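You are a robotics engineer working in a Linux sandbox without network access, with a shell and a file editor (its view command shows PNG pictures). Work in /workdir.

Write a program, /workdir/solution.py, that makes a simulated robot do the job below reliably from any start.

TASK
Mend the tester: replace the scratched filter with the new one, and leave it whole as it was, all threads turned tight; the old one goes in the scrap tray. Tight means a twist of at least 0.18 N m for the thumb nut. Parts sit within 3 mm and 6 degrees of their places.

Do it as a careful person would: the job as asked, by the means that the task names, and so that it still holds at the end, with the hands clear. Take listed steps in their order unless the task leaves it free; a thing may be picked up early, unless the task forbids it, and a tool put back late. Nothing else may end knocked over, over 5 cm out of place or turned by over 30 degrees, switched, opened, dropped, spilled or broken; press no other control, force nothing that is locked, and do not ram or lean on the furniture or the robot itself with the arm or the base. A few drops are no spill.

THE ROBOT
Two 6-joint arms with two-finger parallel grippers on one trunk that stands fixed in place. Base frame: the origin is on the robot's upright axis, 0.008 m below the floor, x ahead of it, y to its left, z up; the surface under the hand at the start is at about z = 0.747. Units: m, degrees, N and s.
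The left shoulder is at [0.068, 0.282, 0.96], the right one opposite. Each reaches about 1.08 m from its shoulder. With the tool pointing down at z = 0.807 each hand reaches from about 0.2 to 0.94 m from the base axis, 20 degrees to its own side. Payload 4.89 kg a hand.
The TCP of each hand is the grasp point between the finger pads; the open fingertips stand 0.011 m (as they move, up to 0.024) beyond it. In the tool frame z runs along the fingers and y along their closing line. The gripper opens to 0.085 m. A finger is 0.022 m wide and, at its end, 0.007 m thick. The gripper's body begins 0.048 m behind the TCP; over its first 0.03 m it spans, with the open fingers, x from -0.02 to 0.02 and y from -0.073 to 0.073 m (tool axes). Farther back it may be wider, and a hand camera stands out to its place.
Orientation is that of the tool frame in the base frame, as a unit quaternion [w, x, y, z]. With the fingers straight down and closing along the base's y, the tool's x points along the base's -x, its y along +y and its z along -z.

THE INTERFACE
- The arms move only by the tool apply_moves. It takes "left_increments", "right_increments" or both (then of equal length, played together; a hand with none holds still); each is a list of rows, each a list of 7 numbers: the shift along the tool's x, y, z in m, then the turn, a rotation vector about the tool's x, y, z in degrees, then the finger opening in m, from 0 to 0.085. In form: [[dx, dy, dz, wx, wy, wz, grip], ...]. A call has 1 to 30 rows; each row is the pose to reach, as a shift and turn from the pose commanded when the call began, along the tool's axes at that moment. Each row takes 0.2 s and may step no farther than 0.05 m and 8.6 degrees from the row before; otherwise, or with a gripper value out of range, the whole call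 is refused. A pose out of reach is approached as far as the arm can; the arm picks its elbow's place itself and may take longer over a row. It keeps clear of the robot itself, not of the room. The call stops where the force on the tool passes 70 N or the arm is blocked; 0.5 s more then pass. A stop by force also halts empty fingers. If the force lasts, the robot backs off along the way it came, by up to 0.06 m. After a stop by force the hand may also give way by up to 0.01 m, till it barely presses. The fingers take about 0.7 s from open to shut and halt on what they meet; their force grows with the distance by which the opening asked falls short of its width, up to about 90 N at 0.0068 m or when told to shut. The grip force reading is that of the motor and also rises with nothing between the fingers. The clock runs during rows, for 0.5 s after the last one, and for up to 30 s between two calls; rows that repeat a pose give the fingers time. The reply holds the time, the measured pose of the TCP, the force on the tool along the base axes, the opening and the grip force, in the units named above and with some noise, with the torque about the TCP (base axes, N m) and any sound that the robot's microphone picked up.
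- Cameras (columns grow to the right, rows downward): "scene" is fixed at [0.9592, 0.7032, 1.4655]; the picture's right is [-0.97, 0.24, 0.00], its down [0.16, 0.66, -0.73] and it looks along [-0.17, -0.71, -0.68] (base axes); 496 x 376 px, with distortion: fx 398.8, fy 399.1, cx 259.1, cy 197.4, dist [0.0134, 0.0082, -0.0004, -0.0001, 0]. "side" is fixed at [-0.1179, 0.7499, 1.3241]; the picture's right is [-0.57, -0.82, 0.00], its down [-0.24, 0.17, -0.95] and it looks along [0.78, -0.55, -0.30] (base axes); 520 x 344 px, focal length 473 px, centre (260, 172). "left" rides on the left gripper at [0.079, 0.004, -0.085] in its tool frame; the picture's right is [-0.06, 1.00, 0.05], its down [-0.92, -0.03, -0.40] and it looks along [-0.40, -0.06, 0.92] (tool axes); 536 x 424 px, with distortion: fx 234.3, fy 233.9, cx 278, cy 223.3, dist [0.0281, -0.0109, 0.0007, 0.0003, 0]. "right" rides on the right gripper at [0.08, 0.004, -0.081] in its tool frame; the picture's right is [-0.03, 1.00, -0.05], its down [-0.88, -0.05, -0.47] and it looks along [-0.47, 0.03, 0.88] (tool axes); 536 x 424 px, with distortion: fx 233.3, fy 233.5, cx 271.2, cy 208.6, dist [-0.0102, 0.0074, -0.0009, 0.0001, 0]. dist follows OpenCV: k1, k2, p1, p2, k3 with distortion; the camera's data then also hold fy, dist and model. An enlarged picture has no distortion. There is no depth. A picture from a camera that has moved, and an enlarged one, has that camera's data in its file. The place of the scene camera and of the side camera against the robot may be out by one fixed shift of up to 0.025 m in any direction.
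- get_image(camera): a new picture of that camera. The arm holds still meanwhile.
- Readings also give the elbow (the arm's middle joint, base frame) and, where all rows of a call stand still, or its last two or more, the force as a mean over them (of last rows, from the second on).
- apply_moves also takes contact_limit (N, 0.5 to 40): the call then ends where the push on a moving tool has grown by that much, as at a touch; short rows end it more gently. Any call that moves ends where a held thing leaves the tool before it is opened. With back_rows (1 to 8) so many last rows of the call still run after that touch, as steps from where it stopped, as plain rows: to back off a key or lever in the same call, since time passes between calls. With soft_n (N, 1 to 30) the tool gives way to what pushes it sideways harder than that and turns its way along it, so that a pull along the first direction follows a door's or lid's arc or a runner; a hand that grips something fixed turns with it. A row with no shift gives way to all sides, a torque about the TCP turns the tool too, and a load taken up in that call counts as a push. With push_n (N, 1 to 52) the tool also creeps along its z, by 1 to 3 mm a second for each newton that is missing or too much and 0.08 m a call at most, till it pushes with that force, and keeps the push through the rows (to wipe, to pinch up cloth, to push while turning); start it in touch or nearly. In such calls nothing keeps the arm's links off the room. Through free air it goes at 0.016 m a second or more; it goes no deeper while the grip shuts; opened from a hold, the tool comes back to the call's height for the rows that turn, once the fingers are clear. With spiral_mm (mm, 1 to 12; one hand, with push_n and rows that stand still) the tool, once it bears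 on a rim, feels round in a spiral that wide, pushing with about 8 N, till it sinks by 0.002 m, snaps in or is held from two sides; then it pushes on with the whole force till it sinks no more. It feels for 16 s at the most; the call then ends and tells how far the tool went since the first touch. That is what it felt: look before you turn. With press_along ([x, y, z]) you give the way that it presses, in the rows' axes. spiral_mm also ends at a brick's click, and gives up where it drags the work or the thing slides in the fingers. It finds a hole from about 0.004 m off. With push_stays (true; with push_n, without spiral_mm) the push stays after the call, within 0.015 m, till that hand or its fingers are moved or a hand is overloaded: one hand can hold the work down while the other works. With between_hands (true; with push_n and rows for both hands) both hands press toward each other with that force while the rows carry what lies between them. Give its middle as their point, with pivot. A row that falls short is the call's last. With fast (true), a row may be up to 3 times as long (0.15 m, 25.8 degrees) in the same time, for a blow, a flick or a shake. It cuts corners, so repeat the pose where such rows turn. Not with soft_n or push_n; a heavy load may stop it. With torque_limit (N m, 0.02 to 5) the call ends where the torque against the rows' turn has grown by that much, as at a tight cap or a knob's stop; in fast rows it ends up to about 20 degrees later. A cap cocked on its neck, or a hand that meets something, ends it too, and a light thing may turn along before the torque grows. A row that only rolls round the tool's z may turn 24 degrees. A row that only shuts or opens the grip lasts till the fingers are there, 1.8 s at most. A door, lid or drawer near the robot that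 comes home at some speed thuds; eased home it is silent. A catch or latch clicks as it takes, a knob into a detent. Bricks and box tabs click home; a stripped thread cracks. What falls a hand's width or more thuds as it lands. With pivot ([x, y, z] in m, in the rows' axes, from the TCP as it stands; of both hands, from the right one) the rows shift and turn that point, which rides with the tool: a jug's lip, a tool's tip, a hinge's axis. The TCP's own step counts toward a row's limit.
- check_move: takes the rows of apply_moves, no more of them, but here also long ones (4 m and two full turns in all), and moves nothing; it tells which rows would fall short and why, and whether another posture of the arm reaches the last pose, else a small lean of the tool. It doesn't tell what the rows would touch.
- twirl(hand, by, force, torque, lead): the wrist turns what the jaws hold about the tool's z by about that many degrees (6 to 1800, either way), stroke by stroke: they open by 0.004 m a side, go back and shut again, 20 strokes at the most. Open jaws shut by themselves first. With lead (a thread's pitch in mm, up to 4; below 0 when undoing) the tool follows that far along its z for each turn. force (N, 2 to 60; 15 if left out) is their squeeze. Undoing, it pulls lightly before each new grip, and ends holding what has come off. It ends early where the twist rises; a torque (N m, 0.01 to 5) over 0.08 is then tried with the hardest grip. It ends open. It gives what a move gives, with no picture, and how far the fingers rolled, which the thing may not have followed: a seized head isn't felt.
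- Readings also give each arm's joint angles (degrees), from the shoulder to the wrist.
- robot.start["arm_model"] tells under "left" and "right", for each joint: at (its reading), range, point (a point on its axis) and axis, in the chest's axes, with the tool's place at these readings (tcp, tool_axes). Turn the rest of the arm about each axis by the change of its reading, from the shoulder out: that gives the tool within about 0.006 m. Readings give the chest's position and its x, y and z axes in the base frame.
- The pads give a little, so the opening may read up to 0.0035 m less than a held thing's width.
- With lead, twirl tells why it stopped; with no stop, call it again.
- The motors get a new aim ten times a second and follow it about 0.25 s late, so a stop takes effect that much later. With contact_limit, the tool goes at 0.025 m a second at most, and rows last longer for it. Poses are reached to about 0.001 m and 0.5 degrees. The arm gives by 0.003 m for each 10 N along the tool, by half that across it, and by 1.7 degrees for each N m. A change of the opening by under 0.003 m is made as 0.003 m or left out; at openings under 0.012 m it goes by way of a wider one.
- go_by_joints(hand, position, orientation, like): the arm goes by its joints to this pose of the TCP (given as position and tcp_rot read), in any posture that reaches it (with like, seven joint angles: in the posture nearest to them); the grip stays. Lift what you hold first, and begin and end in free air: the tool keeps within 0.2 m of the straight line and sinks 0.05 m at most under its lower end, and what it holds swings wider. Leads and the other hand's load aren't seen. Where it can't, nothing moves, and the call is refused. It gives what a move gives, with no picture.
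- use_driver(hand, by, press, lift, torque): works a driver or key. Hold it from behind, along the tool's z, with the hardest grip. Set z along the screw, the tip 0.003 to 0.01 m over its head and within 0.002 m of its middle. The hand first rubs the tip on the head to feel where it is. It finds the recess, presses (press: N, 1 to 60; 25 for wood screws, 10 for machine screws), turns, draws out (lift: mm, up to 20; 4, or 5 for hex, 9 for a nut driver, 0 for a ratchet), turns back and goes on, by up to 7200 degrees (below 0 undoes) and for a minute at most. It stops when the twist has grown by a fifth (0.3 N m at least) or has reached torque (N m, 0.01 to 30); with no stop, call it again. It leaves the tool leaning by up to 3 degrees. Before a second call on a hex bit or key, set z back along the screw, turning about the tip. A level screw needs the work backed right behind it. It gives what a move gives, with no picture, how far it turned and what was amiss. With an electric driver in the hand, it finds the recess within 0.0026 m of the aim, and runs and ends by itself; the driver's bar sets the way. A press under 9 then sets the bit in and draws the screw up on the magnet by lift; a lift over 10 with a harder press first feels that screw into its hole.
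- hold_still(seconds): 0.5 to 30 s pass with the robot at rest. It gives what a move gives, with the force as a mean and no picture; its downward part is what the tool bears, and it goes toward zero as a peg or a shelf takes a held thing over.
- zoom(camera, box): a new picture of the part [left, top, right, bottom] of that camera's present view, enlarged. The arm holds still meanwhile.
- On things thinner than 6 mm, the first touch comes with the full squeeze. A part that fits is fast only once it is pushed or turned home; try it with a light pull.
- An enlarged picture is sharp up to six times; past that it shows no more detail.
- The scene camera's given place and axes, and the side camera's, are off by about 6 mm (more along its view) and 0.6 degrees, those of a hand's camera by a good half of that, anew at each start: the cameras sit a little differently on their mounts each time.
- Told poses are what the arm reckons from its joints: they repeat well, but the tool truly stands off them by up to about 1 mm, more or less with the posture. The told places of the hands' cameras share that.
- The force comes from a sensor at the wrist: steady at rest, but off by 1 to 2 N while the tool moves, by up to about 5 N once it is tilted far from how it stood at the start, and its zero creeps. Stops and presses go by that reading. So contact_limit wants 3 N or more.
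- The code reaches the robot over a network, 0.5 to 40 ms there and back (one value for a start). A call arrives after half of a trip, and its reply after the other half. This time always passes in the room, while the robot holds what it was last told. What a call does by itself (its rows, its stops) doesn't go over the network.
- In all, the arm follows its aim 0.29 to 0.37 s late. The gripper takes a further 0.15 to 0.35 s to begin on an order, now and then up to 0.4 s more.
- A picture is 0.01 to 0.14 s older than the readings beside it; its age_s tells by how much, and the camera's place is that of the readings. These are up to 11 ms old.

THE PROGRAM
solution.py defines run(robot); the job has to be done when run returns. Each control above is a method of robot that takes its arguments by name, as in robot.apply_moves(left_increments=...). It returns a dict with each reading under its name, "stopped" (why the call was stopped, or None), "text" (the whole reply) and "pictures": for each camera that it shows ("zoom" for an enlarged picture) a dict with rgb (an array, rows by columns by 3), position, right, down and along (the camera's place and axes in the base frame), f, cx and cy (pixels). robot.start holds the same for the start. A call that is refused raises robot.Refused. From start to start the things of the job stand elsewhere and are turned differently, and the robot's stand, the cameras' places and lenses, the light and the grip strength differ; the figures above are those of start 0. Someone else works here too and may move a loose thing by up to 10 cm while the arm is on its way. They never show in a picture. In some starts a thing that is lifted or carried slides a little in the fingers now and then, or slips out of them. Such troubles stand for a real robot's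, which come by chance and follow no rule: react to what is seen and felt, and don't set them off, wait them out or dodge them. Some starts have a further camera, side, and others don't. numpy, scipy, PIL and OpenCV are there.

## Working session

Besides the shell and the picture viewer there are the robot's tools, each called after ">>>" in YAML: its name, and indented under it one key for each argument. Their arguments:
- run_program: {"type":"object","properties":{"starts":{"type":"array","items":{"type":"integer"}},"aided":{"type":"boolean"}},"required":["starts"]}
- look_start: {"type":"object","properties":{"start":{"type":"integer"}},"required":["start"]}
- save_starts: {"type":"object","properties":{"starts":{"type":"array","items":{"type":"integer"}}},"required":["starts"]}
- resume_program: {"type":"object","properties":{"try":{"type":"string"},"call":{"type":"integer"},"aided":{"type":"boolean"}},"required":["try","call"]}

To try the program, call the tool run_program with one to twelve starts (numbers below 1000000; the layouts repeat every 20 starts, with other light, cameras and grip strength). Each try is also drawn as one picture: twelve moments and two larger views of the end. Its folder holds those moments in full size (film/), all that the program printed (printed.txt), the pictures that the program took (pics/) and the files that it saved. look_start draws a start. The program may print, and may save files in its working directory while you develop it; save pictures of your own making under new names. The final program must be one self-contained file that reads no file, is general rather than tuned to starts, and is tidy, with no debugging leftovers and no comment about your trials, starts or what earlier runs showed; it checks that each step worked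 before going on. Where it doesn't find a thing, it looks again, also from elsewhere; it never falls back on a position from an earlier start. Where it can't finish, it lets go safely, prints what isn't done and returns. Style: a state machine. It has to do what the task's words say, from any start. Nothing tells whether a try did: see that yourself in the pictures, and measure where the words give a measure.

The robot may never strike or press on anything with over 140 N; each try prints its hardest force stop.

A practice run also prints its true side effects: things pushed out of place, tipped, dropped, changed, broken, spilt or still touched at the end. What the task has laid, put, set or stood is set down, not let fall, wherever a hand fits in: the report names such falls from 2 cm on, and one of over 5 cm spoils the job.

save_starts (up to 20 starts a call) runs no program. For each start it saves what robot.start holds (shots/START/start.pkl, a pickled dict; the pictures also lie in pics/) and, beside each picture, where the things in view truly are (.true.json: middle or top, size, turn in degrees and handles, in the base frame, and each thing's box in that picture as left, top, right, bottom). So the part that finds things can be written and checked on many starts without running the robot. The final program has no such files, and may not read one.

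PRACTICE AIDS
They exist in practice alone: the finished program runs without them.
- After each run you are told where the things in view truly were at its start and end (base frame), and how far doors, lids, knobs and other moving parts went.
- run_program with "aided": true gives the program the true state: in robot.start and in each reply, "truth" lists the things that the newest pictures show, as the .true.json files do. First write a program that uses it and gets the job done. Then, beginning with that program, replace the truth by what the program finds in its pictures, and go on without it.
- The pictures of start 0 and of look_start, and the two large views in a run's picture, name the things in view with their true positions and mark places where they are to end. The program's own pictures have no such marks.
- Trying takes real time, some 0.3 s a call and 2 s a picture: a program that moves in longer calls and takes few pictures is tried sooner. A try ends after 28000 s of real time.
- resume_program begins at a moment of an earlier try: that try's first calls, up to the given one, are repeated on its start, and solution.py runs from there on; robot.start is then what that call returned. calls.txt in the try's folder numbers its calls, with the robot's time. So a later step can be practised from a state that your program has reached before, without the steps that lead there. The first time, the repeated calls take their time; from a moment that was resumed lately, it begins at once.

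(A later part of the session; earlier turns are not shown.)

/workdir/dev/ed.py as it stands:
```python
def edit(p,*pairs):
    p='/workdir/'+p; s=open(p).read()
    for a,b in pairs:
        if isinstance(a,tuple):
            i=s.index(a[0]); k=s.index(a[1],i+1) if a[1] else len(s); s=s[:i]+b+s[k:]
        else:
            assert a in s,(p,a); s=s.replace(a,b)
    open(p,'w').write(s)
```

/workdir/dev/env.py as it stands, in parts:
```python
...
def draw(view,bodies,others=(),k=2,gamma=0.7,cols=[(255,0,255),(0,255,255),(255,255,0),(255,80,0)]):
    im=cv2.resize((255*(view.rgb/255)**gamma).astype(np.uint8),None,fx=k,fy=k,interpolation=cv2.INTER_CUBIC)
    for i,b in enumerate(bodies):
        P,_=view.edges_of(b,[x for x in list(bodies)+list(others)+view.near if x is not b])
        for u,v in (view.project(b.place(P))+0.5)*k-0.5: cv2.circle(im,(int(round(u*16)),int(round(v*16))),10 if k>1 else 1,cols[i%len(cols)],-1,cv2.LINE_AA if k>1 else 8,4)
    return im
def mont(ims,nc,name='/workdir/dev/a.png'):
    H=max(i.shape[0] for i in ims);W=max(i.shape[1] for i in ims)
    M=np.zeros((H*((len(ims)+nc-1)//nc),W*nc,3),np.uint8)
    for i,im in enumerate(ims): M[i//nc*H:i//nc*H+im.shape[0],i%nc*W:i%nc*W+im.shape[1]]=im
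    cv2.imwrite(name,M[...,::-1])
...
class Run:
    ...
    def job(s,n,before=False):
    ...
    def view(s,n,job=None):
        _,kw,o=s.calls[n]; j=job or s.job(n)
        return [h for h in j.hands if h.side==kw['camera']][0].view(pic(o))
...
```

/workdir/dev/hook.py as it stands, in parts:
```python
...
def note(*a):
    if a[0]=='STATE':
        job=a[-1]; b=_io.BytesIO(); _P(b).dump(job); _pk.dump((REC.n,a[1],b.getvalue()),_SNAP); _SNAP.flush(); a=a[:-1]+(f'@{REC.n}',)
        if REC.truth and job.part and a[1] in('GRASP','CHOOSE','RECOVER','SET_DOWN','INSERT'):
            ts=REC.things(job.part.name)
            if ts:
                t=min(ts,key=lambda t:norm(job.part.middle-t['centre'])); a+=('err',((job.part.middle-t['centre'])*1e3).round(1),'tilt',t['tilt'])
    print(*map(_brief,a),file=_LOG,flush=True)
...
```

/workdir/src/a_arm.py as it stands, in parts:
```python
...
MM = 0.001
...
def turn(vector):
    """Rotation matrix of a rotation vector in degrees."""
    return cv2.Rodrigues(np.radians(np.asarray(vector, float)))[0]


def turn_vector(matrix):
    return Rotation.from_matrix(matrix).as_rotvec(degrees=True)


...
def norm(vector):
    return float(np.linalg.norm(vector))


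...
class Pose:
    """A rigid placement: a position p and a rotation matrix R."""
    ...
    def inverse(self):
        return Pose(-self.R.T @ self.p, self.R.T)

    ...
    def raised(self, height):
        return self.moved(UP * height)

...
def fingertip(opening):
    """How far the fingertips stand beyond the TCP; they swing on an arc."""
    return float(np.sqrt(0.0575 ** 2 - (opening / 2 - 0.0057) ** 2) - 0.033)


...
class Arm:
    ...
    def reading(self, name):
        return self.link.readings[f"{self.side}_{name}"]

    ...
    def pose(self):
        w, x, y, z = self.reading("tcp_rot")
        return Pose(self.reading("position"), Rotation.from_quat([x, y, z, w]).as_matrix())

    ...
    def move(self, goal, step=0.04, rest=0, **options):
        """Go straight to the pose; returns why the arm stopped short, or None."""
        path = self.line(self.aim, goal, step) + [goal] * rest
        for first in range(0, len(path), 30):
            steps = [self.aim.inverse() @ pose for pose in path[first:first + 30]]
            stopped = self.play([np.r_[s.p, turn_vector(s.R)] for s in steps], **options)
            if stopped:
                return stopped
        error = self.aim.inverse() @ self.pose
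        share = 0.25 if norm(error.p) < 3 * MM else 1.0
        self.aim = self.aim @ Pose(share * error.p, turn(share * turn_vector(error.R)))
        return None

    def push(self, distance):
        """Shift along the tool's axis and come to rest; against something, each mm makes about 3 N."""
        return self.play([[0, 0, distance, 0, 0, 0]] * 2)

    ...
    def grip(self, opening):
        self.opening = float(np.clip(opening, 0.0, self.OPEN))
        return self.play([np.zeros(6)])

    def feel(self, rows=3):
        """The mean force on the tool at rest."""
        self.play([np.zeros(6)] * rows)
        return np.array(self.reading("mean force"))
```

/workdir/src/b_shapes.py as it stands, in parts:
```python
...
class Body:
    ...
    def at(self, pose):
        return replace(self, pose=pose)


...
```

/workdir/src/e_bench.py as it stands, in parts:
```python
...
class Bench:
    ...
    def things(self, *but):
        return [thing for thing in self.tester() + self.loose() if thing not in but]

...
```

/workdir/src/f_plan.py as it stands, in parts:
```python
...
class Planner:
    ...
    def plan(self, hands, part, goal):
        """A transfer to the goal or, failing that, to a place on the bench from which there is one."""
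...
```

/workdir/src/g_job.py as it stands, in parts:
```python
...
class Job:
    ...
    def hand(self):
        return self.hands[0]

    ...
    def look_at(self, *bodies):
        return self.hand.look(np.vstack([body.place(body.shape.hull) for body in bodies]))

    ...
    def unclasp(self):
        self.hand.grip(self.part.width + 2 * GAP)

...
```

```bash
cd /workdir && cut -c1-170 runs/012_start3/log.txt
```

```text
   #228 t=384.9 r n=1 [0.0 0.0 0.0|0 0 0|56.6] 693.8 -92.9 910.5 F 0.81 -0.31 -0.33 Tz 0.01 w 57.2 0.0 j -26
   #229 t=385.8 r n=1 [0.4 0.2 16.5|0 0 0|56.6] 693.0 -92.8 893.6 F 0.2 -0.3 0.4 Tz 0.01 w 57.2 0.0 j -26
   #230 t=390.2 r n=19 [0.0 -0.2 89.9|0 0 -0|56.6] cont=4.0 692.9 -93.0 804.1 F 0.9 -0.2 -0.5 Tz 0.03 w 57.2 0.0 j -26
   #231 t=391.5 r n=3 [0.0 0.0 0.0|0 0 0|56.6] 692.9 -93.0 804.2 F 0.82 -0.48 -0.35 Tz 0.02 w 57.2 0.1 j -26
   #232 t=392.7 r n=1 [0.0 0.0 0.0|0 0 0|44.6] 693.6 -93.3 804.7 F 1.22 -0.81 0.87 Tz -0.03 w 47.9 29.0 j -26
   #233 t=394.0 r n=3 [0.0 0.0 0.0|0 0 0|44.6] 693.6 -93.3 804.7 F 0.79 -0.11 2.7 Tz 0.03 w 47.9 29.3 j -26
[-0.1, 0.04, 0.03] [([0.693, -0.093, 0.783], -108.0, 0)] [([0.693, -0.093, 0.808], -108.0, 0)]
   #234 zoom right [218, 216, 374, 339]
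   #235 t=395.3 r n=3 [0.0 0.0 -0.5|0 0 0|44.6] 693.6 -93.3 804.7 F 1.0 0.12 0.62 Tz 0.03 w 47.9 28.7 j -26
[-0.13, -0.14, 0.03] [([0.693, -0.093, 0.783], -108.0, 0)] [([0.693, -0.093, 0.808], -108.0, 0)]
   #236 t=396.6 r n=3 [0.0 0.0 -0.5|0 0 0|44.6] 693.6 -93.3 804.7 F 0.34 0.12 0.48 Tz 0.01 w 47.9 28.8 j -26
[-0.06, -0.02, 0.01] [([0.693, -0.093, 0.783], -108.0, 0)] [([0.693, -0.093, 0.808], -108.0, 0)]
   #237 t=397.8 r n=3 [0.0 0.0 -0.5|0 0 0|44.6] 693.5 -93.3 804.7 F 0.59 0.28 -1.48 Tz 0.01 w 47.9 28.5 j -26
[-0.16, -0.12, 0.01] [([0.693, -0.093, 0.783], -108.0, 0)] [([0.693, -0.093, 0.808], -108.0, 0)]
   #238 t=399.1 r n=3 [0.0 0.0 -0.5|0 0 0|44.6] 693.5 -93.3 804.7 F -0.51 0.37 -1.98 Tz 0.06 w 47.9 28.0 j -26
[0.0, 0.21, 0.06] [([0.693, -0.093, 0.783], -108.0, 0)] [([0.693, -0.093, 0.808], -108.0, 0)]
   #239 t=400.4 r n=3 [0.0 0.0 -0.5|0 0 0|44.6] 693.4 -93.3 804.7 F -0.18 0.56 -4.59 Tz 0.05 w 47.9 28.7 j -26
[-0.19, -0.04, 0.05] [([0.693, -0.093, 0.783], -108.0, 0)] [([0.693, -0.093, 0.808], -108.0, 0)]
   #240 t=401.6 r n=3 [0.0 0.0 -0.5|0 0 0|44.6] 693.4 -93.3 804.7 F -0.49 0.42 -5.12 Tz 0.05 w 47.9 27.8 j -26
[-0.13, -0.05, 0.05] [([0.693, -0.093, 0.783], -108.0, 0)] [([0.693, -0.093, 0.808], -108.0, 0)]
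   #241 t=402.9 r n=3 [0.0 0.0 -0.5|0 0 0|44.6] 693.4 -93.3 804.7 F 0.1 0.57 -7.57 Tz 0.0 w 47.9 29.0 j -26
[-0.1, -0.02, 0.0] [([0.693, -0.093, 0.783], -108.0, 0)] [([0.693, -0.093, 0.808], -108.0, 0)]
   #242 t=404.1 r n=3 [0.0 0.0 -0.5|0 0 0|44.6] 693.4 -93.3 804.8 F -0.06 0.4 -8.07 Tz 0.02 w 47.9 28.8 j -26
[-0.11, 0.0, 0.02] [([0.693, -0.093, 0.783], -108.0, 0)] [([0.693, -0.093, 0.808], -108.0, 0)]
   #243 t=405.4 r n=3 [0.0 0.0 -0.5|0 0 0|44.6] 693.5 -93.4 804.9 F 0.33 0.22 -10.35 Tz 0.01 w 47.9 28.5 j -26
[-0.06, 0.05, 0.01] [([0.693, -0.093, 0.783], -108.0, 0)] [([0.693, -0.093, 0.808], -108.0, 0)]
   #244 t=406.6 r n=3 [0.0 0.0 -0.5|0 0 0|44.6] 693.6 -93.4 805.0 F 0.27 0.21 -10.67 Tz 0.0 w 47.9 28.1 j -26
[-0.04, 0.03, 0.0] [([0.693, -0.093, 0.784], -108.0, 0)] [([0.693, -0.093, 0.808], -108.0, 0)]
   #245 zoom right [218, 216, 374, 339]
real time 40 cpu 1
```

```bash
cd /workdir && cat > dev/exp2.py <<'E'
def experiment(job):
    h=job.hand; pick=job.plan.pick; part=job.part
    def say(): note(h.reading('ft_torque'),REC.things('scratched filter'),REC.things('tester base'))
    job.unclasp(); h.move(pick.raised(0.09)); h.move(pick,step=5*MM,contact_limit=4.0); h.feel()
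    h.move(pick.raised(-6*MM),step=0.5*MM,contact_limit=3.0); note('touch',(h.pose.p-pick.p)*1e3,(fingertip(part.width)-fingertip(h.width))*1e3)
    for stroke in range(3):
        h.move(pick,rest=2); h.grip(part.width-7*MM); h.feel(); say()
        heel=np.array([-11*MM,0,fingertip(part.width)])
        for a in (3,6,9,12):
            R=turn([0,a,0]); h.move((pick@Pose(heel-R@heel,R)).raised(-2*MM),rest=2); say()
        job.look_at(part)
        job.unclasp(); h.move(pick,rest=2); say()
    job.look_at(job.part)
E
python dev/build.py exp=dev/exp2.py resume=011_start3:227
```

```text
resume (227, 'GRASP')
1554 lines
```

>>> resume_program:
  try: "011_start3"
  call: 227
  aided: true

```text
start 3: the program ran to its end; ended at 433 s after 36 calls; force stops 1, the hardest at 70 N; side effects: pt base is still touched; picture: runs/013_start3/film.png
truly, at the start (base frame, m): tester base middle [0.694, -0.093, 0.808], turned -108.0 degrees; new filter middle [0.708, -0.242, 0.753], turned -136.0 degrees; stage plate middle [0.694, -0.093, 0.794], turned -108.0 degrees; eyepiece bridge middle [0.694, -0.093, 0.858], turned -108.0 degrees; spacer tube middle [0.711, -0.04, 0.823], turned -108.0 degrees; spacer tube middle [0.676, -0.147, 0.823], turned -108.0 degrees; thumb nut middle [0.711, -0.04, 0.864], turned 18.0 degrees; thumb nut middle [0.676, -0.147, 0.864], turned 85.0 degrees; scratched filter middle [0.694, -0.093, 0.783], turned -108.0 degrees; scrap top [0.694, -0.381, 0.752], turned -72.0 degrees; scrap tray middle [0.694, -0.381, 0.759], turned -72.0 degrees; teal cloth middle [0.68, -0.56, 0.761], its own corners [[0.677, -0.517, 0.742], [0.594, -0.523, 0.756], [0.658, -0.51, 0.791], [0.815, -0.571, 0.738]], 18% lying open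; yellow t-shirt middle [0.739, 0.515, 0.769], its own corners (two of the hem, then the upper outer ends) [[0.738, 0.594, 0.739], [0.743, 0.522, 0.739], [0.639, 0.47, 0.739], [0.819, 0.566, 0.739]], the middle of its top edge [0.713, 0.432, 0.742], 21% lying open; work board middle [0.708, -0.109, 0.749], turned -95.0 degrees
truly, at the end (base frame, m): tester base middle [0.693, -0.093, 0.808], turned -108.0 degrees; new filter middle [0.708, -0.242, 0.753], turned -136.0 degrees; stage plate middle [0.773, 0.099, 0.761], turned -95.0 degrees; eyepiece bridge middle [0.68, 0.108, 0.766], turned -95.0 degrees; spacer tube middle [0.78, -0.157, 0.773], turned -81.0 degrees; spacer tube middle [0.607, -0.103, 0.773], turned -111.0 degrees; thumb nut middle [0.601, -0.215, 0.755], turned 173.0 degrees; thumb nut middle [0.62, -0.016, 0.755], turned -139.0 degrees; scratched filter middle [0.694, -0.093, 0.784], turned -106.0 degrees; scrap top [0.694, -0.382, 0.752], turned -72.0 degrees; work board middle [0.708, -0.109, 0.749], turned -95.0 degrees; leaflet middle [0.965, -0.051, 0.87], turned -94.0 degrees; scrap tray middle [0.694, -0.382, 0.759], turned -72.0 degrees; mirror stem middle [0.572, -0.242, 0.45], turned -45.0 degrees; work board middle [0.691, -0.015, 0.408], turned -93.0 degrees
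```

```bash
cd /workdir && cut -c1-170 runs/013_start3/log.txt
```

```text
   #228 t=384.9 r n=1 [0.0 0.0 0.0|0 0 0|56.6] 693.7 -93.2 910.3 F 0.8 -0.31 -0.33 Tz 0.02 w 57.2 0.0 j -26
   #229 t=385.8 r n=1 [0.4 0.2 19.0|0 0 0|56.6] 692.8 -93.0 891.3 F 0.5 -0.4 0.1 Tz 0.02 w 57.2 0.0 j -26
   #230 t=390.2 r n=19 [-0.0 -0.2 90.0|0 0 -0|56.6] cont=4.0 692.9 -92.8 801.5 F 0.9 -0.1 -0.5 Tz 0.03 w 57.2 0.1 j -26
   #231 t=391.5 r n=3 [0.0 0.0 0.0|0 0 0|56.6] 692.8 -92.8 801.5 F 0.85 -0.44 -0.35 Tz 0.02 w 57.2 0.1 j -26
   #232 t=393.5 r n=14 [-0.0 -0.2 6.0|0 0 -0|56.6] cont=3.0 692.8 -92.8 800.5 F 0.7 -0.6 0.1 Tz 0.03 w 57.2 0.1 j -26 stopped:row 7 (: the force on the tool changed by as
touch [-0.7195  0.437  -0.9522] 1.6653316520690644
   #233 t=394.7 r n=3 [-0.2 -0.8 -1.0|0 0 -0|56.6] 694.4 -93.4 801.6 F 0.47 -0.28 -0.13 Tz 0.02 w 57.2 0.1 j -26
   #234 t=396.2 r n=1 [0.0 0.0 0.0|0 0 0|41.6] 694.1 -93.1 802.6 F -0.08 -0.28 1.58 Tz -0.13 w 47.9 61.4 j -26
   #235 t=397.4 r n=3 [0.0 0.0 0.0|0 0 0|41.6] 694.1 -93.2 802.6 F 0.06 0.09 2.4 Tz 0.02 w 47.9 61.7 j -26
[-0.02, -0.24, 0.02] [([0.694, -0.094, 0.783], -108.0, 0)] [([0.693, -0.094, 0.808], -108.0, 0)]
   #236 t=398.7 r n=3 [-1.0 0.2 1.5|0 3 -0|41.6] 694.8 -92.4 803.0 F -1.83 -0.12 6.9 Tz -0.07 w 47.9 61.1 j -25
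[-0.01, -0.13, -0.07] [([0.694, -0.093, 0.784], -108.0, 1)] [([0.693, -0.094, 0.808], -108.0, 0)]
   #237 t=399.9 r n=3 [-0.9 0.2 2.5|-0 3 -0|41.6] 695.8 -91.8 803.4 F -1.49 0.32 12.47 Tz -0.19 w 47.9 60.8 j -24
[0.72, 0.28, -0.19] [([0.694, -0.093, 0.784], -108.0, 3)] [([0.693, -0.094, 0.808], -108.0, 0)]
   #238 t=401.2 r n=3 [-1.1 0.1 0.2|0 3 -0|41.6] 696.5 -91.2 803.7 F -1.95 -1.4 14.85 Tz 0.08 w 47.9 60.4 j -24
[0.32, -0.05, 0.08] [([0.694, -0.093, 0.785], -108.0, 4)] [([0.693, -0.094, 0.808], -108.0, 0)]
   #239 t=402.5 r n=3 [-1.2 0.1 0.1|0 3 -0|41.6] 697.5 -90.6 804.3 F -1.9 -2.24 15.92 Tz 0.01 w 47.9 61.1 j -23
[0.27, -0.24, 0.01] [([0.694, -0.093, 0.786], -107.0, 6)] [([0.693, -0.094, 0.808], -108.0, 0)]
   #240 zoom right [215, 214, 379, 344]
   #241 t=404.4 r n=1 [0.0 0.0 0.0|0 0 0|56.6] 697.4 -90.6 804.3 F -0.4 -1.25 0.49 Tz -0.02 w 56.9 0.0 j -23
   #242 t=406.0 r n=5 [4.0 0.7 3.8|-0 -12 0|56.6] 694.6 -92.9 800.6 F 3.67 0.52 10.9 Tz 0.0 w 57.2 2.4 j -26
[0.08, 0.0, 0.0] [([0.694, -0.093, 0.783], -107.0, 0)] [([0.693, -0.094, 0.808], -108.0, 0)]
   #243 t=407.3 r n=3 [0.3 0.1 -0.2|-0 -0 0|56.6] 694.5 -92.8 800.6 F 3.75 0.43 10.82 Tz 0.0 w 57.2 2.5 j -26
   #244 t=408.8 r n=1 [0.0 0.0 0.0|0 0 0|41.6] 694.3 -93.1 802.7 F 1.81 -0.04 13.73 Tz 0.05 w 47.9 58.9 j -26
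   #245 t=410.0 r n=3 [0.0 0.0 0.0|0 0 0|41.6] 694.1 -93.2 802.8 F 1.19 -0.18 15.71 Tz 0.22 w 47.9 58.7 j -26
[-0.9, -0.32, 0.22] [([0.694, -0.093, 0.783], -107.0, 0)] [([0.693, -0.094, 0.808], -108.0, 0)]
   #246 t=411.3 r n=3 [-0.9 0.1 1.2|-0 3 0|41.6] 694.6 -92.5 803.1 F -0.67 -1.45 18.92 Tz 0.07 w 47.9 59.1 j -25
[0.35, 0.04, 0.07] [([0.694, -0.093, 0.784], -107.0, 2)] [([0.693, -0.093, 0.808], -108.0, 0)]
   #247 t=412.5 r n=3 [-1.1 0.2 2.6|0 3 -0|41.6] 695.8 -91.8 803.6 F -1.9 -2.95 26.42 Tz 0.13 w 47.9 58.9 j -24
[0.52, 0.28, 0.13] [([0.694, -0.093, 0.785], -107.0, 3)] [([0.693, -0.093, 0.808], -108.0, 0)]
   #248 t=413.8 r n=3 [-1.1 0.5 2.6|0 3 -0|41.6] 696.7 -90.6 803.9 F -3.36 -4.76 33.77 Tz 0.05 w 47.9 58.8 j -24
[-0.46, -0.68, 0.05] [([0.694, -0.093, 0.785], -107.0, 5)] [([0.693, -0.093, 0.808], -108.0, 0)]
   #249 t=415.0 r n=3 [-1.0 0.2 2.5|0 3 0|41.6] 697.7 -89.9 804.3 F -1.98 -5.33 40.17 Tz 0.28 w 47.9 59.3 j -24
[-0.06, -0.55, 0.28] [([0.694, -0.093, 0.786], -107.0, 6)] [([0.693, -0.093, 0.808], -108.0, 0)]
   #250 zoom right [214, 213, 378, 343]
   #251 t=417.2 r n=1 [0.0 0.0 0.0|0 0 0|56.6] 697.7 -90.0 804.3 F -0.25 -0.61 0.4 Tz -0.03 w 56.9 0.1 j -24
   #252 t=419.8 r n=5 [4.6 0.3 3.9|0 -12 0|56.6] 693.2 -92.3 802.1 F 0.43 0.41 35.77 Tz -0.04 w 49.0 13.7 j -25
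[0.88, 0.42, -0.04] [([0.693, -0.093, 0.783], -107.0, 0)] [([0.693, -0.093, 0.808], -108.0, 0)]
   #253 t=422.0 r n=3 [0.1 -0.2 0.2|-0 -0 0|56.6] 693.2 -92.2 799.2 F -0.12 1.28 34.4 Tz 0.03 w 59.8 12.6 j -25
   #254 t=423.2 r n=1 [0.0 0.0 0.0|0 0 0|41.6] 693.7 -92.5 802.7 F -0.12 -0.1 38.51 Tz 0.12 w 47.9 60.9 j -25
   #255 t=424.5 r n=3 [0.0 0.0 0.0|0 0 0|41.6] 693.9 -92.6 802.7 F 0.4 -1.46 39.11 Tz -0.23 w 47.9 61.1 j -25
[0.69, 0.32, -0.23] [([0.693, -0.093, 0.783], -107.0, 0)] [([0.693, -0.093, 0.808], -108.0, 0)]
   #256 t=425.2 r n=3 [-1.0 -0.2 0.9|-0 3 -0|41.6] 693.8 -92.6 802.6 F -1.9 -3.0 2.7 Tz 0.01 w 47.9 60.6 j -25 stopped:row 2 (: the force on the tool passed its limit at 
[0.22, 0.26, 0.01] [([0.693, -0.093, 0.783], -107.0, 0)] [([0.693, -0.093, 0.808], -108.0, 0)]
   #257 t=426.7 r n=4 [-1.7 -0.3 2.1|0 6 -0|41.6] 695.7 -91.4 803.4 F -4.56 1.34 7.03 Tz 0.01 w 47.9 60.9 j -24 stops so far:1, the hardest at 70 N
[0.23, -0.25, 0.01] [([0.694, -0.093, 0.784], -106.0, 3)] [([0.693, -0.093, 0.808], -108.0, 0)]
   #258 t=428.0 r n=3 [-1.1 0.0 0.2|-0 3 0|41.6] 696.7 -90.5 804.3 F -5.28 -1.6 11.0 Tz 0.02 w 47.9 61.4 j -24 stops so far:1, the hardest at 70 N
[0.22, -0.07, 0.02] [([0.694, -0.093, 0.785], -106.0, 5)] [([0.693, -0.093, 0.808], -108.0, 0)]
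   #259 t=429.2 r n=3 [-0.9 0.1 2.9|-0 3 0|41.6] 697.6 -89.7 804.8 F -5.18 -0.46 17.38 Tz 0.02 w 47.9 61.4 j -23 stops so far:1, the hardest at 70 N
[0.22, -0.28, 0.02] [([0.694, -0.093, 0.786], -106.0, 7)] [([0.693, -0.093, 0.808], -108.0, 0)]
   #260 zoom right [214, 213, 378, 342]
   #261 t=430.9 r n=1 [0.0 0.0 0.0|0 0 0|56.6] 697.5 -89.8 804.7 F -0.53 -0.71 0.26 Tz -0.01 w 56.9 0.0 j -23 stops so far:1, the hardest at 70 N
   #262 t=432.6 r n=5 [4.6 0.1 4.4|-0 -12 0|56.6] 695.3 -93.0 800.6 F 2.45 2.47 12.76 Tz 0.04 w 57.2 3.0 j -26 stops so far:1, the hardest at 70 N
[0.11, -0.08, 0.04] [([0.694, -0.093, 0.784], -106.0, 1)] [([0.693, -0.093, 0.808], -108.0, 0)]
   #263 zoom right [218, 217, 379, 344]
real time 104 cpu 1
```

```bash
cd /workdir && cat > /tmp/e.py <<'E'
exec(open('/workdir/dev/ed.py').read())
edit('src/a_arm.py',(("        error = self.aim.inverse() @ self.pose\n","    def push"),'''        if norm(self.reading("contact_force")) < 3.0:
            error = self.aim.inverse() @ self.pose
            share = 0.25 if norm(error.p) < 3 * MM else 1.0
            self.aim = self.aim @ Pose(share * error.p, turn(share * turn_vector(error.R)))
        return None

'''))
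E
python /tmp/e.py; cat > dev/exp2.py <<'E'
def experiment(job):
    h=job.hand; pick=job.plan.pick; part=job.part
    def say(): note(h.reading('ft_torque'),REC.things('scratched filter'),REC.things('tester base'))
    job.unclasp(); h.move(pick.raised(0.09)); h.move(pick,step=5*MM,contact_limit=4.0); h.feel()
    for top in (5,8,11,14):
        h.move(pick,rest=2); h.grip(part.width-5*MM); h.feel(); say()
        heel=np.array([-11*MM,0,fingertip(part.width)])
        R=turn([0,top,0]); p=pick@Pose(heel-R@heel,R); h.move(p.raised(-1*MM),step=0.5*MM,rest=2); say()
        for k in range(1,7):
            h.move(p.raised(k*MM),rest=2); say()
            if h.reading('mean force')[2]<-4: break
        h.move(p.raised(1*MM),rest=2)
        job.unclasp(); h.move(pick,rest=2); say()
    job.look_at(job.part)
E
python dev/build.py exp=dev/exp2.py resume=011_start3:227
```

```text
resume (227, 'GRASP')
1556 lines
```

>>> resume_program:
  try: "011_start3"
  call: 227
  aided: true

```text
start 3: the program ran to its end; ended at 462 s after 54 calls; force stops 0; side effects: the hand isn't clear of pt worn; picture: runs/014_start3/film.png
truly, at the start (base frame, m): tester base middle [0.694, -0.093, 0.808], turned -108.0 degrees; new filter middle [0.708, -0.242, 0.753], turned -136.0 degrees; stage plate middle [0.694, -0.093, 0.794], turned -108.0 degrees; eyepiece bridge middle [0.694, -0.093, 0.858], turned -108.0 degrees; spacer tube middle [0.711, -0.04, 0.823], turned -108.0 degrees; spacer tube middle [0.676, -0.147, 0.823], turned -108.0 degrees; thumb nut middle [0.711, -0.04, 0.864], turned 18.0 degrees; thumb nut middle [0.676, -0.147, 0.864], turned 85.0 degrees; scratched filter middle [0.694, -0.093, 0.783], turned -108.0 degrees; scrap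 top [0.694, -0.381, 0.752], turned -72.0 degrees; scrap tray middle [0.694, -0.381, 0.759], turned -72.0 degrees; teal cloth middle [0.68, -0.56, 0.761], its own corners [[0.677, -0.517, 0.742], [0.594, -0.523, 0.756], [0.658, -0.51, 0.791], [0.815, -0.571, 0.738]], 18% lying open; yellow t-shirt middle [0.739, 0.515, 0.769], its own corners (two of the hem, then the upper outer ends) [[0.738, 0.594, 0.739], [0.743, 0.522, 0.739], [0.639, 0.47, 0.739], [0.819, 0.566, 0.739]], the middle of its top edge [0.713, 0.432, 0.742], 21% lying open; work board middle [0.708, -0.109, 0.749], turned -95.0 degrees
truly, at the end (base frame, m): tester base middle [0.693, -0.093, 0.808], turned -108.0 degrees; new filter middle [0.708, -0.242, 0.753], turned -136.0 degrees; stage plate middle [0.773, 0.099, 0.761], turned -95.0 degrees; eyepiece bridge middle [0.68, 0.108, 0.766], turned -95.0 degrees; spacer tube middle [0.78, -0.157, 0.773], turned -81.0 degrees; spacer tube middle [0.607, -0.103, 0.773], turned -111.0 degrees; thumb nut middle [0.601, -0.216, 0.755], turned 173.0 degrees; thumb nut middle [0.62, -0.016, 0.755], turned -139.0 degrees; scratched filter middle [0.693, -0.094, 0.784], turned -107.0 degrees; scrap top [0.694, -0.382, 0.752], turned -72.0 degrees; work board middle [0.708, -0.11, 0.749], turned -95.0 degrees; leaflet middle [0.965, -0.051, 0.87], turned -94.0 degrees; scrap tray middle [0.694, -0.382, 0.759], turned -72.0 degrees; mirror stem middle [0.572, -0.242, 0.45], turned -45.0 degrees; work board middle [0.691, -0.015, 0.408], turned -93.0 degrees
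```

```bash
cd /workdir && cut -c1-170 runs/014_start3/log.txt | sed 's/^\[[^]]*\]//' | awk '/^   #/{printf "\n%s",$0; next}{printf "%s",$0}' | sed 's/t=[0-9.]* r//; s/0.69., -0.09., //g' 
```

```text
   #228  n=1 [0.0 0.0 0.0|0 0 0|56.6] 693.7 -93.2 910.3 F 0.81 -0.31 -0.33 Tz 0.0 w 57.2 0.0 j -26
   #229  n=1 [0.4 0.2 19.0|0 0 0|56.6] 693.0 -92.9 891.3 F 0.2 0.3 0.5 Tz 0.01 w 57.2 0.0 j -26
   #230  n=19 [0.0 -0.2 90.0|0 0 -0|56.6] cont=4.0 693.3 -92.7 801.6 F 0.8 -0.7 -0.4 Tz 0.03 w 57.2 0.1 j -26
   #231  n=3 [0.0 0.0 0.0|0 0 0|56.6] 693.2 -92.8 801.6 F 0.82 -0.5 -0.33 Tz 0.03 w 57.2 0.1 j -26
   #232  n=3 [0.0 -0.1 0.0|0 0 -0|56.6] 693.2 -92.8 801.6 F 0.79 -0.5 -0.31 Tz 0.03 w 57.2 0.1 j -26
   #233  n=1 [0.0 0.0 0.0|0 0 0|43.6] 694.0 -93.1 802.6 F 0.65 -0.65 1.44 Tz 0.05 w 47.9 43.1 j -26
   #234  n=3 [0.0 0.0 0.0|0 0 0|43.6] 694.0 -93.1 802.6 F 0.27 -0.38 2.69 Tz -0.03 w 47.9 43.1 j -26 [([0.783], -108.0, 0)] [([0.808], -108.0, 0)]
   #235  n=7 [-1.9 -0.1 0.2|0 5 -0|43.6] 694.9 -92.1 803.2 F -1.77 -0.06 4.68 Tz 0.03 w 47.9 43.1 j -25 [([0.784], -108.0, 2)] [([0.808], -108.0, 0)]
   #236  n=3 [0.2 0.0 -2.0|0 -0 0|43.6] 695.0 -92.0 803.3 F -0.3 0.16 0.14 Tz -0.02 w 47.9 42.6 j -25 [([0.784], -108.0, 2)] [([0.808], -108.0, 0)]
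   #237  n=3 [0.1 0.0 -1.0|0 -0 -0|43.6] 695.0 -92.0 803.3 F 0.39 0.06 -2.62 Tz 0.05 w 47.9 42.4 j -25 [([0.784], -108.0, 2)] [([0.808], -108.0, 0)]
   #238  n=3 [0.1 0.0 -1.3|0 -0 -0|43.6] 695.0 -92.0 803.3 F 0.55 0.16 -5.92 Tz -0.01 w 47.9 43.0 j -25 [([0.784], -108.0, 2)] [([0.808], -108.0, 0)]
   #239  n=3 [-0.2 0.0 2.0|-0 -0 0|43.6] 695.0 -92.0 803.3 F -0.66 -0.37 -1.51 Tz 0.01 w 47.9 42.2 j -25
   #240  n=1 [0.0 0.0 0.0|0 0 0|56.6] 695.1 -92.1 803.4 F 0.05 -0.35 -0.46 Tz -0.01 w 57.2 0.2 j -25
   #241  n=4 [1.7 0.0 2.0|0 -5 -0|56.6] 693.3 -93.4 802.1 F 0.33 0.11 -0.33 Tz 0.01 w 57.2 0.1 j -25 [([0.784], -108.0, 2)] [([0.808], -108.0, 0)]
   #242  n=3 [-0.1 -0.0 0.2|-0 -0 -0|56.6] 693.3 -93.2 801.0 F 0.25 0.17 -0.46 Tz 0.01 w 57.2 0.1 j -25
   #243  n=1 [0.0 0.0 0.0|0 0 0|43.6] 693.4 -93.2 802.5 F 0.42 0.09 1.59 Tz 0.02 w 47.9 37.8 j -26
   #244  n=3 [0.0 0.0 0.0|0 0 0|43.6] 693.4 -93.2 802.5 F 0.74 0.04 2.16 Tz 0.04 w 47.9 37.6 j -26 [([0.784], -108.0, 2)] [([0.808], -108.0, 0)]
   #245  n=10 [-3.1 -0.0 -0.4|-0 8 -0|43.6] 696.1 -91.4 804.8 F -1.37 -0.4 5.55 Tz 0.01 w 47.9 37.3 j -24 [([0.787], -108.0, 8)] [([0.808], -108.0, 0)]
   #246  n=3 [0.3 0.0 -2.0|0 -0 -0|43.6] 696.2 -91.4 804.8 F -0.91 -0.42 2.77 Tz 0.01 w 47.9 37.5 j -24 [([0.787], -108.0, 9)] [([0.808], -108.0, 0)]
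   #247  n=3 [0.1 0.1 -0.7|0 -0 -0|43.6] 696.2 -91.4 804.8 F -0.01 -0.39 0.13 Tz 0.0 w 47.9 37.6 j -24 [([0.787], -108.0, 9)] [([0.808], -108.0, 0)]
   #248  n=3 [0.2 0.1 -1.0|0 -0 -0|43.6] 695.2 -91.8 805.6 F 0.0 -0.49 -0.65 Tz -0.01 w 47.9 37.3 j -24 [([0.788], -108.0, 9)] [([0.808], -108.0, 0)]
   #249  n=3 [-0.1 0.0 -1.1|0 -0 -0|43.6] 695.9 -90.7 806.5 F -0.28 -1.41 -0.97 Tz -0.02 w 47.9 37.6 j -24 [([0.788], -107.0, 9)] [([0.808], -108.0, 0)]
   #250  n=3 [0.2 -0.1 -1.0|0 -0 -0|43.6] 695.9 -90.6 807.3 F -0.33 -0.99 -0.56 Tz 0.0 w 47.9 36.9 j -24 [([0.789], -107.0, 8)] [([0.808], -108.0, 0)]
   #251  n=3 [0.3 -0.1 -1.1|-0 0 0|43.6] 695.8 -91.0 808.4 F -0.38 -1.17 -0.32 Tz -0.02 w 47.9 37.5 j -24 [([0.79], -107.0, 8)] [([0.808], -108.0, 0)]
   #252  n=3 [-0.7 -0.0 4.9|-0 0 0|43.6] 696.0 -91.1 804.6 F -0.63 -1.15 1.72 Tz -0.01 w 47.9 37.2 j -24
   #253  n=1 [0.0 0.0 0.0|0 0 0|56.6] 696.2 -91.2 803.3 F -0.46 -0.95 1.18 Tz 0.01 w 57.2 0.1 j -24
   #254  n=5 [2.7 0.0 2.7|0 -8 -0|56.6] 693.0 -93.0 801.7 F 0.44 -0.2 -0.03 Tz 0.0 w 57.2 0.1 j -25 [([0.783], -107.0, 0)] [([0.808], -108.0, 0)]
   #255  n=3 [-0.1 -0.1 0.1|-0 0 -0|56.6] 692.9 -93.0 801.6 F 0.51 -0.3 0.2 Tz 0.0 w 57.2 0.1 j -25
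   #256  n=1 [0.0 0.0 0.0|0 0 0|43.6] 693.8 -92.8 802.4 F -0.24 0.41 1.63 Tz -0.03 w 47.9 38.1 j -26
   #257  n=3 [0.0 0.0 0.0|0 0 0|43.6] 693.8 -92.8 802.4 F -0.93 2.06 2.43 Tz -0.02 w 47.9 37.4 j -26 [([0.783], -107.0, 0)] [([0.808], -108.0, 0)]
   #258  n=12 [-4.4 -0.1 -0.7|-0 11 -0|43.6] 697.1 -90.2 804.7 F -1.61 -0.96 6.2 Tz -0.02 w 47.9 37.5 j -24 [([0.786], -107.0, 7)] [([0.808], -108.0, 0)]
   #259  n=3 [0.4 0.0 -2.0|0 0 0|43.6] 697.2 -90.1 804.7 F -1.5 -1.08 3.35 Tz -0.03 w 47.9 37.3 j -24 [([0.786], -107.0, 7)] [([0.808], -108.0, 0)]
   #260  n=3 [0.2 0.0 -1.0|0 0 0|43.6] 697.2 -90.1 804.8 F -0.38 -0.96 0.49 Tz -0.04 w 47.9 37.6 j -24 [([0.786], -107.0, 7)] [([0.808], -108.0, 0)]
   #261  n=3 [0.3 0.0 -1.0|-0 -0 0|43.6] 697.1 -90.1 805.7 F -0.41 -1.03 0.11 Tz -0.03 w 47.9 37.9 j -24 [([0.787], -107.0, 7)] [([0.808], -108.0, 0)]
   #262  n=3 [0.3 0.0 -1.1|-0 -0 0|43.6] 697.1 -90.2 807.6 F -0.81 -1.14 0.07 Tz -0.02 w 47.9 36.9 j -24 [([0.789], -107.0, 7)] [([0.808], -108.0, 0)]
   #263  n=3 [0.3 0.0 -0.9|-0 -0 0|43.6] 696.2 -90.3 808.3 F -0.66 -0.97 -0.45 Tz -0.02 w 47.9 37.5 j -24 [([0.79], -107.0, 7)] [([0.808], -108.0, 0)]
   #264  n=3 [0.1 -0.1 -1.0|-0 -0 0|43.6] 697.1 -90.4 809.2 F -0.55 -1.27 -0.4 Tz -0.04 w 47.9 37.4 j -23 [([0.79], -107.0, 7)] [([0.808], -108.0, 0)]
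   #265  n=3 [-0.9 0.1 4.9|0 -0 -0|43.6] 696.2 -90.4 804.7 F 0.21 -1.33 0.73 Tz -0.02 w 47.9 37.4 j -23
   #266  n=1 [0.0 0.0 0.0|0 0 0|56.6] 696.2 -90.4 804.7 F 0.06 -1.39 0.1 Tz -0.02 w 56.9 0.1 j -23
   #267  n=5 [3.6 -0.1 3.6|0 -11 -0|56.6] 693.6 -93.2 801.6 F 0.54 0.48 -0.63 Tz 0.01 w 56.9 0.1 j -26 [([0.784], -107.0, 3)] [([0.808], -108.0, 0)]
   #268  n=3 [0.0 0.0 0.0|-0 0 0|56.6] 693.6 -93.2 801.5 F 0.58 0.54 -0.67 Tz 0.02 w 56.9 0.0 j -26
   #269  n=1 [0.0 0.0 0.0|0 0 0|43.6] 693.4 -93.1 802.5 F -0.25 1.21 0.99 Tz 0.05 w 47.9 37.4 j -26
   #270  n=3 [0.0 0.0 0.0|0 0 0|43.6] 693.5 -93.4 802.5 F -0.58 1.96 2.09 Tz -0.03 w 47.9 37.4 j -26 [([0.784], -107.0, 3)] [([0.808], -108.0, 0)]
   #271  n=15 [-5.5 0.0 -1.0|-0 14 0|43.6] 698.3 -90.0 806.1 F -3.57 -1.51 9.89 Tz -0.03 w 47.9 37.4 j -23 [([0.789], -107.0, 14)] [([0.808], -108.0, 0)]
   #272  n=3 [0.5 0.0 -1.9|-0 -0 -0|43.6] 698.1 -90.1 806.0 F 0.01 -0.11 4.94 Tz -0.03 w 47.9 37.0 j -23 [([0.789], -107.0, 14)] [([0.808], -108.0, 0)]
   #273  n=3 [0.2 0.0 -1.0|-0 -0 -0|43.6] 698.2 -90.1 806.1 F -1.77 -0.72 3.66 Tz -0.01 w 47.9 37.8 j -23 [([0.789], -107.0, 14)] [([0.808], -108.0, 0)]
   #274  n=3 [0.2 0.0 -1.0|-0 -0 -0|43.6] 698.2 -90.1 806.1 F -1.26 -0.87 1.0 Tz -0.03 w 47.9 37.4 j -23 [([0.789], -107.0, 14)] [([0.808], -108.0, 0)]
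   #275  n=3 [0.3 0.2 -1.1|0 0 -0|43.6] 698.4 -89.8 807.1 F -0.95 -0.88 0.16 Tz -0.03 w 47.9 37.1 j -23 [([0.79], -106.0, 14)] [([0.808], -108.0, 0)]
   #276  n=3 [0.4 0.2 -1.0|0 0 -0|43.6] 697.3 -89.4 809.0 F -0.56 -1.03 -0.39 Tz -0.04 w 47.9 37.6 j -23 [([0.792], -106.0, 14)] [([0.808], -108.0, 0)]
   #277  n=3 [0.2 -0.1 -0.9|0 0 -0|43.6] 697.4 -89.8 809.7 F -0.45 -1.11 -0.33 Tz -0.05 w 47.9 37.4 j -23 [([0.792], -106.0, 14)] [([0.808], -108.0, 0)]
   #278  n=3 [-1.3 0.0 4.9|-0 -0 0|43.6] 697.4 -89.9 805.9 F -1.29 -1.59 4.38 Tz -0.02 w 47.9 37.7 j -23
   #279  n=1 [0.0 0.0 0.0|0 0 0|56.6] 697.4 -89.9 806.0 F -0.13 -0.78 0.71 Tz -0.03 w 56.9 0.0 j -23
   #280  n=5 [4.6 0.0 4.3|0 -14 -0|56.6] 693.4 -93.5 801.2 F 0.57 -0.47 -0.23 Tz 0.01 w 56.9 0.1 j -26 [([0.784], -107.0, 1)] [([0.808], -108.0, 0)]
   #281 zoom right [217, 220, 376, 345]real time 138 cpu 1
```

```bash
cd /workdir && cat > dev/t4.py <<'E'
exec(open('/workdir/dev/env.py').read())
ims=[]
for name,ns in (('011_start7',(265,269)),('011_start6',(291,)),('011_start3',(233,))):
    r=Run(name)
    for n in ns:
        j=r.job(n); v=r.view(n,j); p=j.part
        ims.append(draw(v,[p.at(j.hand.pose@j.plan.hold)],k=1.6,gamma=0.45))
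mont(ims,2)
E
python dev/t4.py
```

```text
(no output)
```

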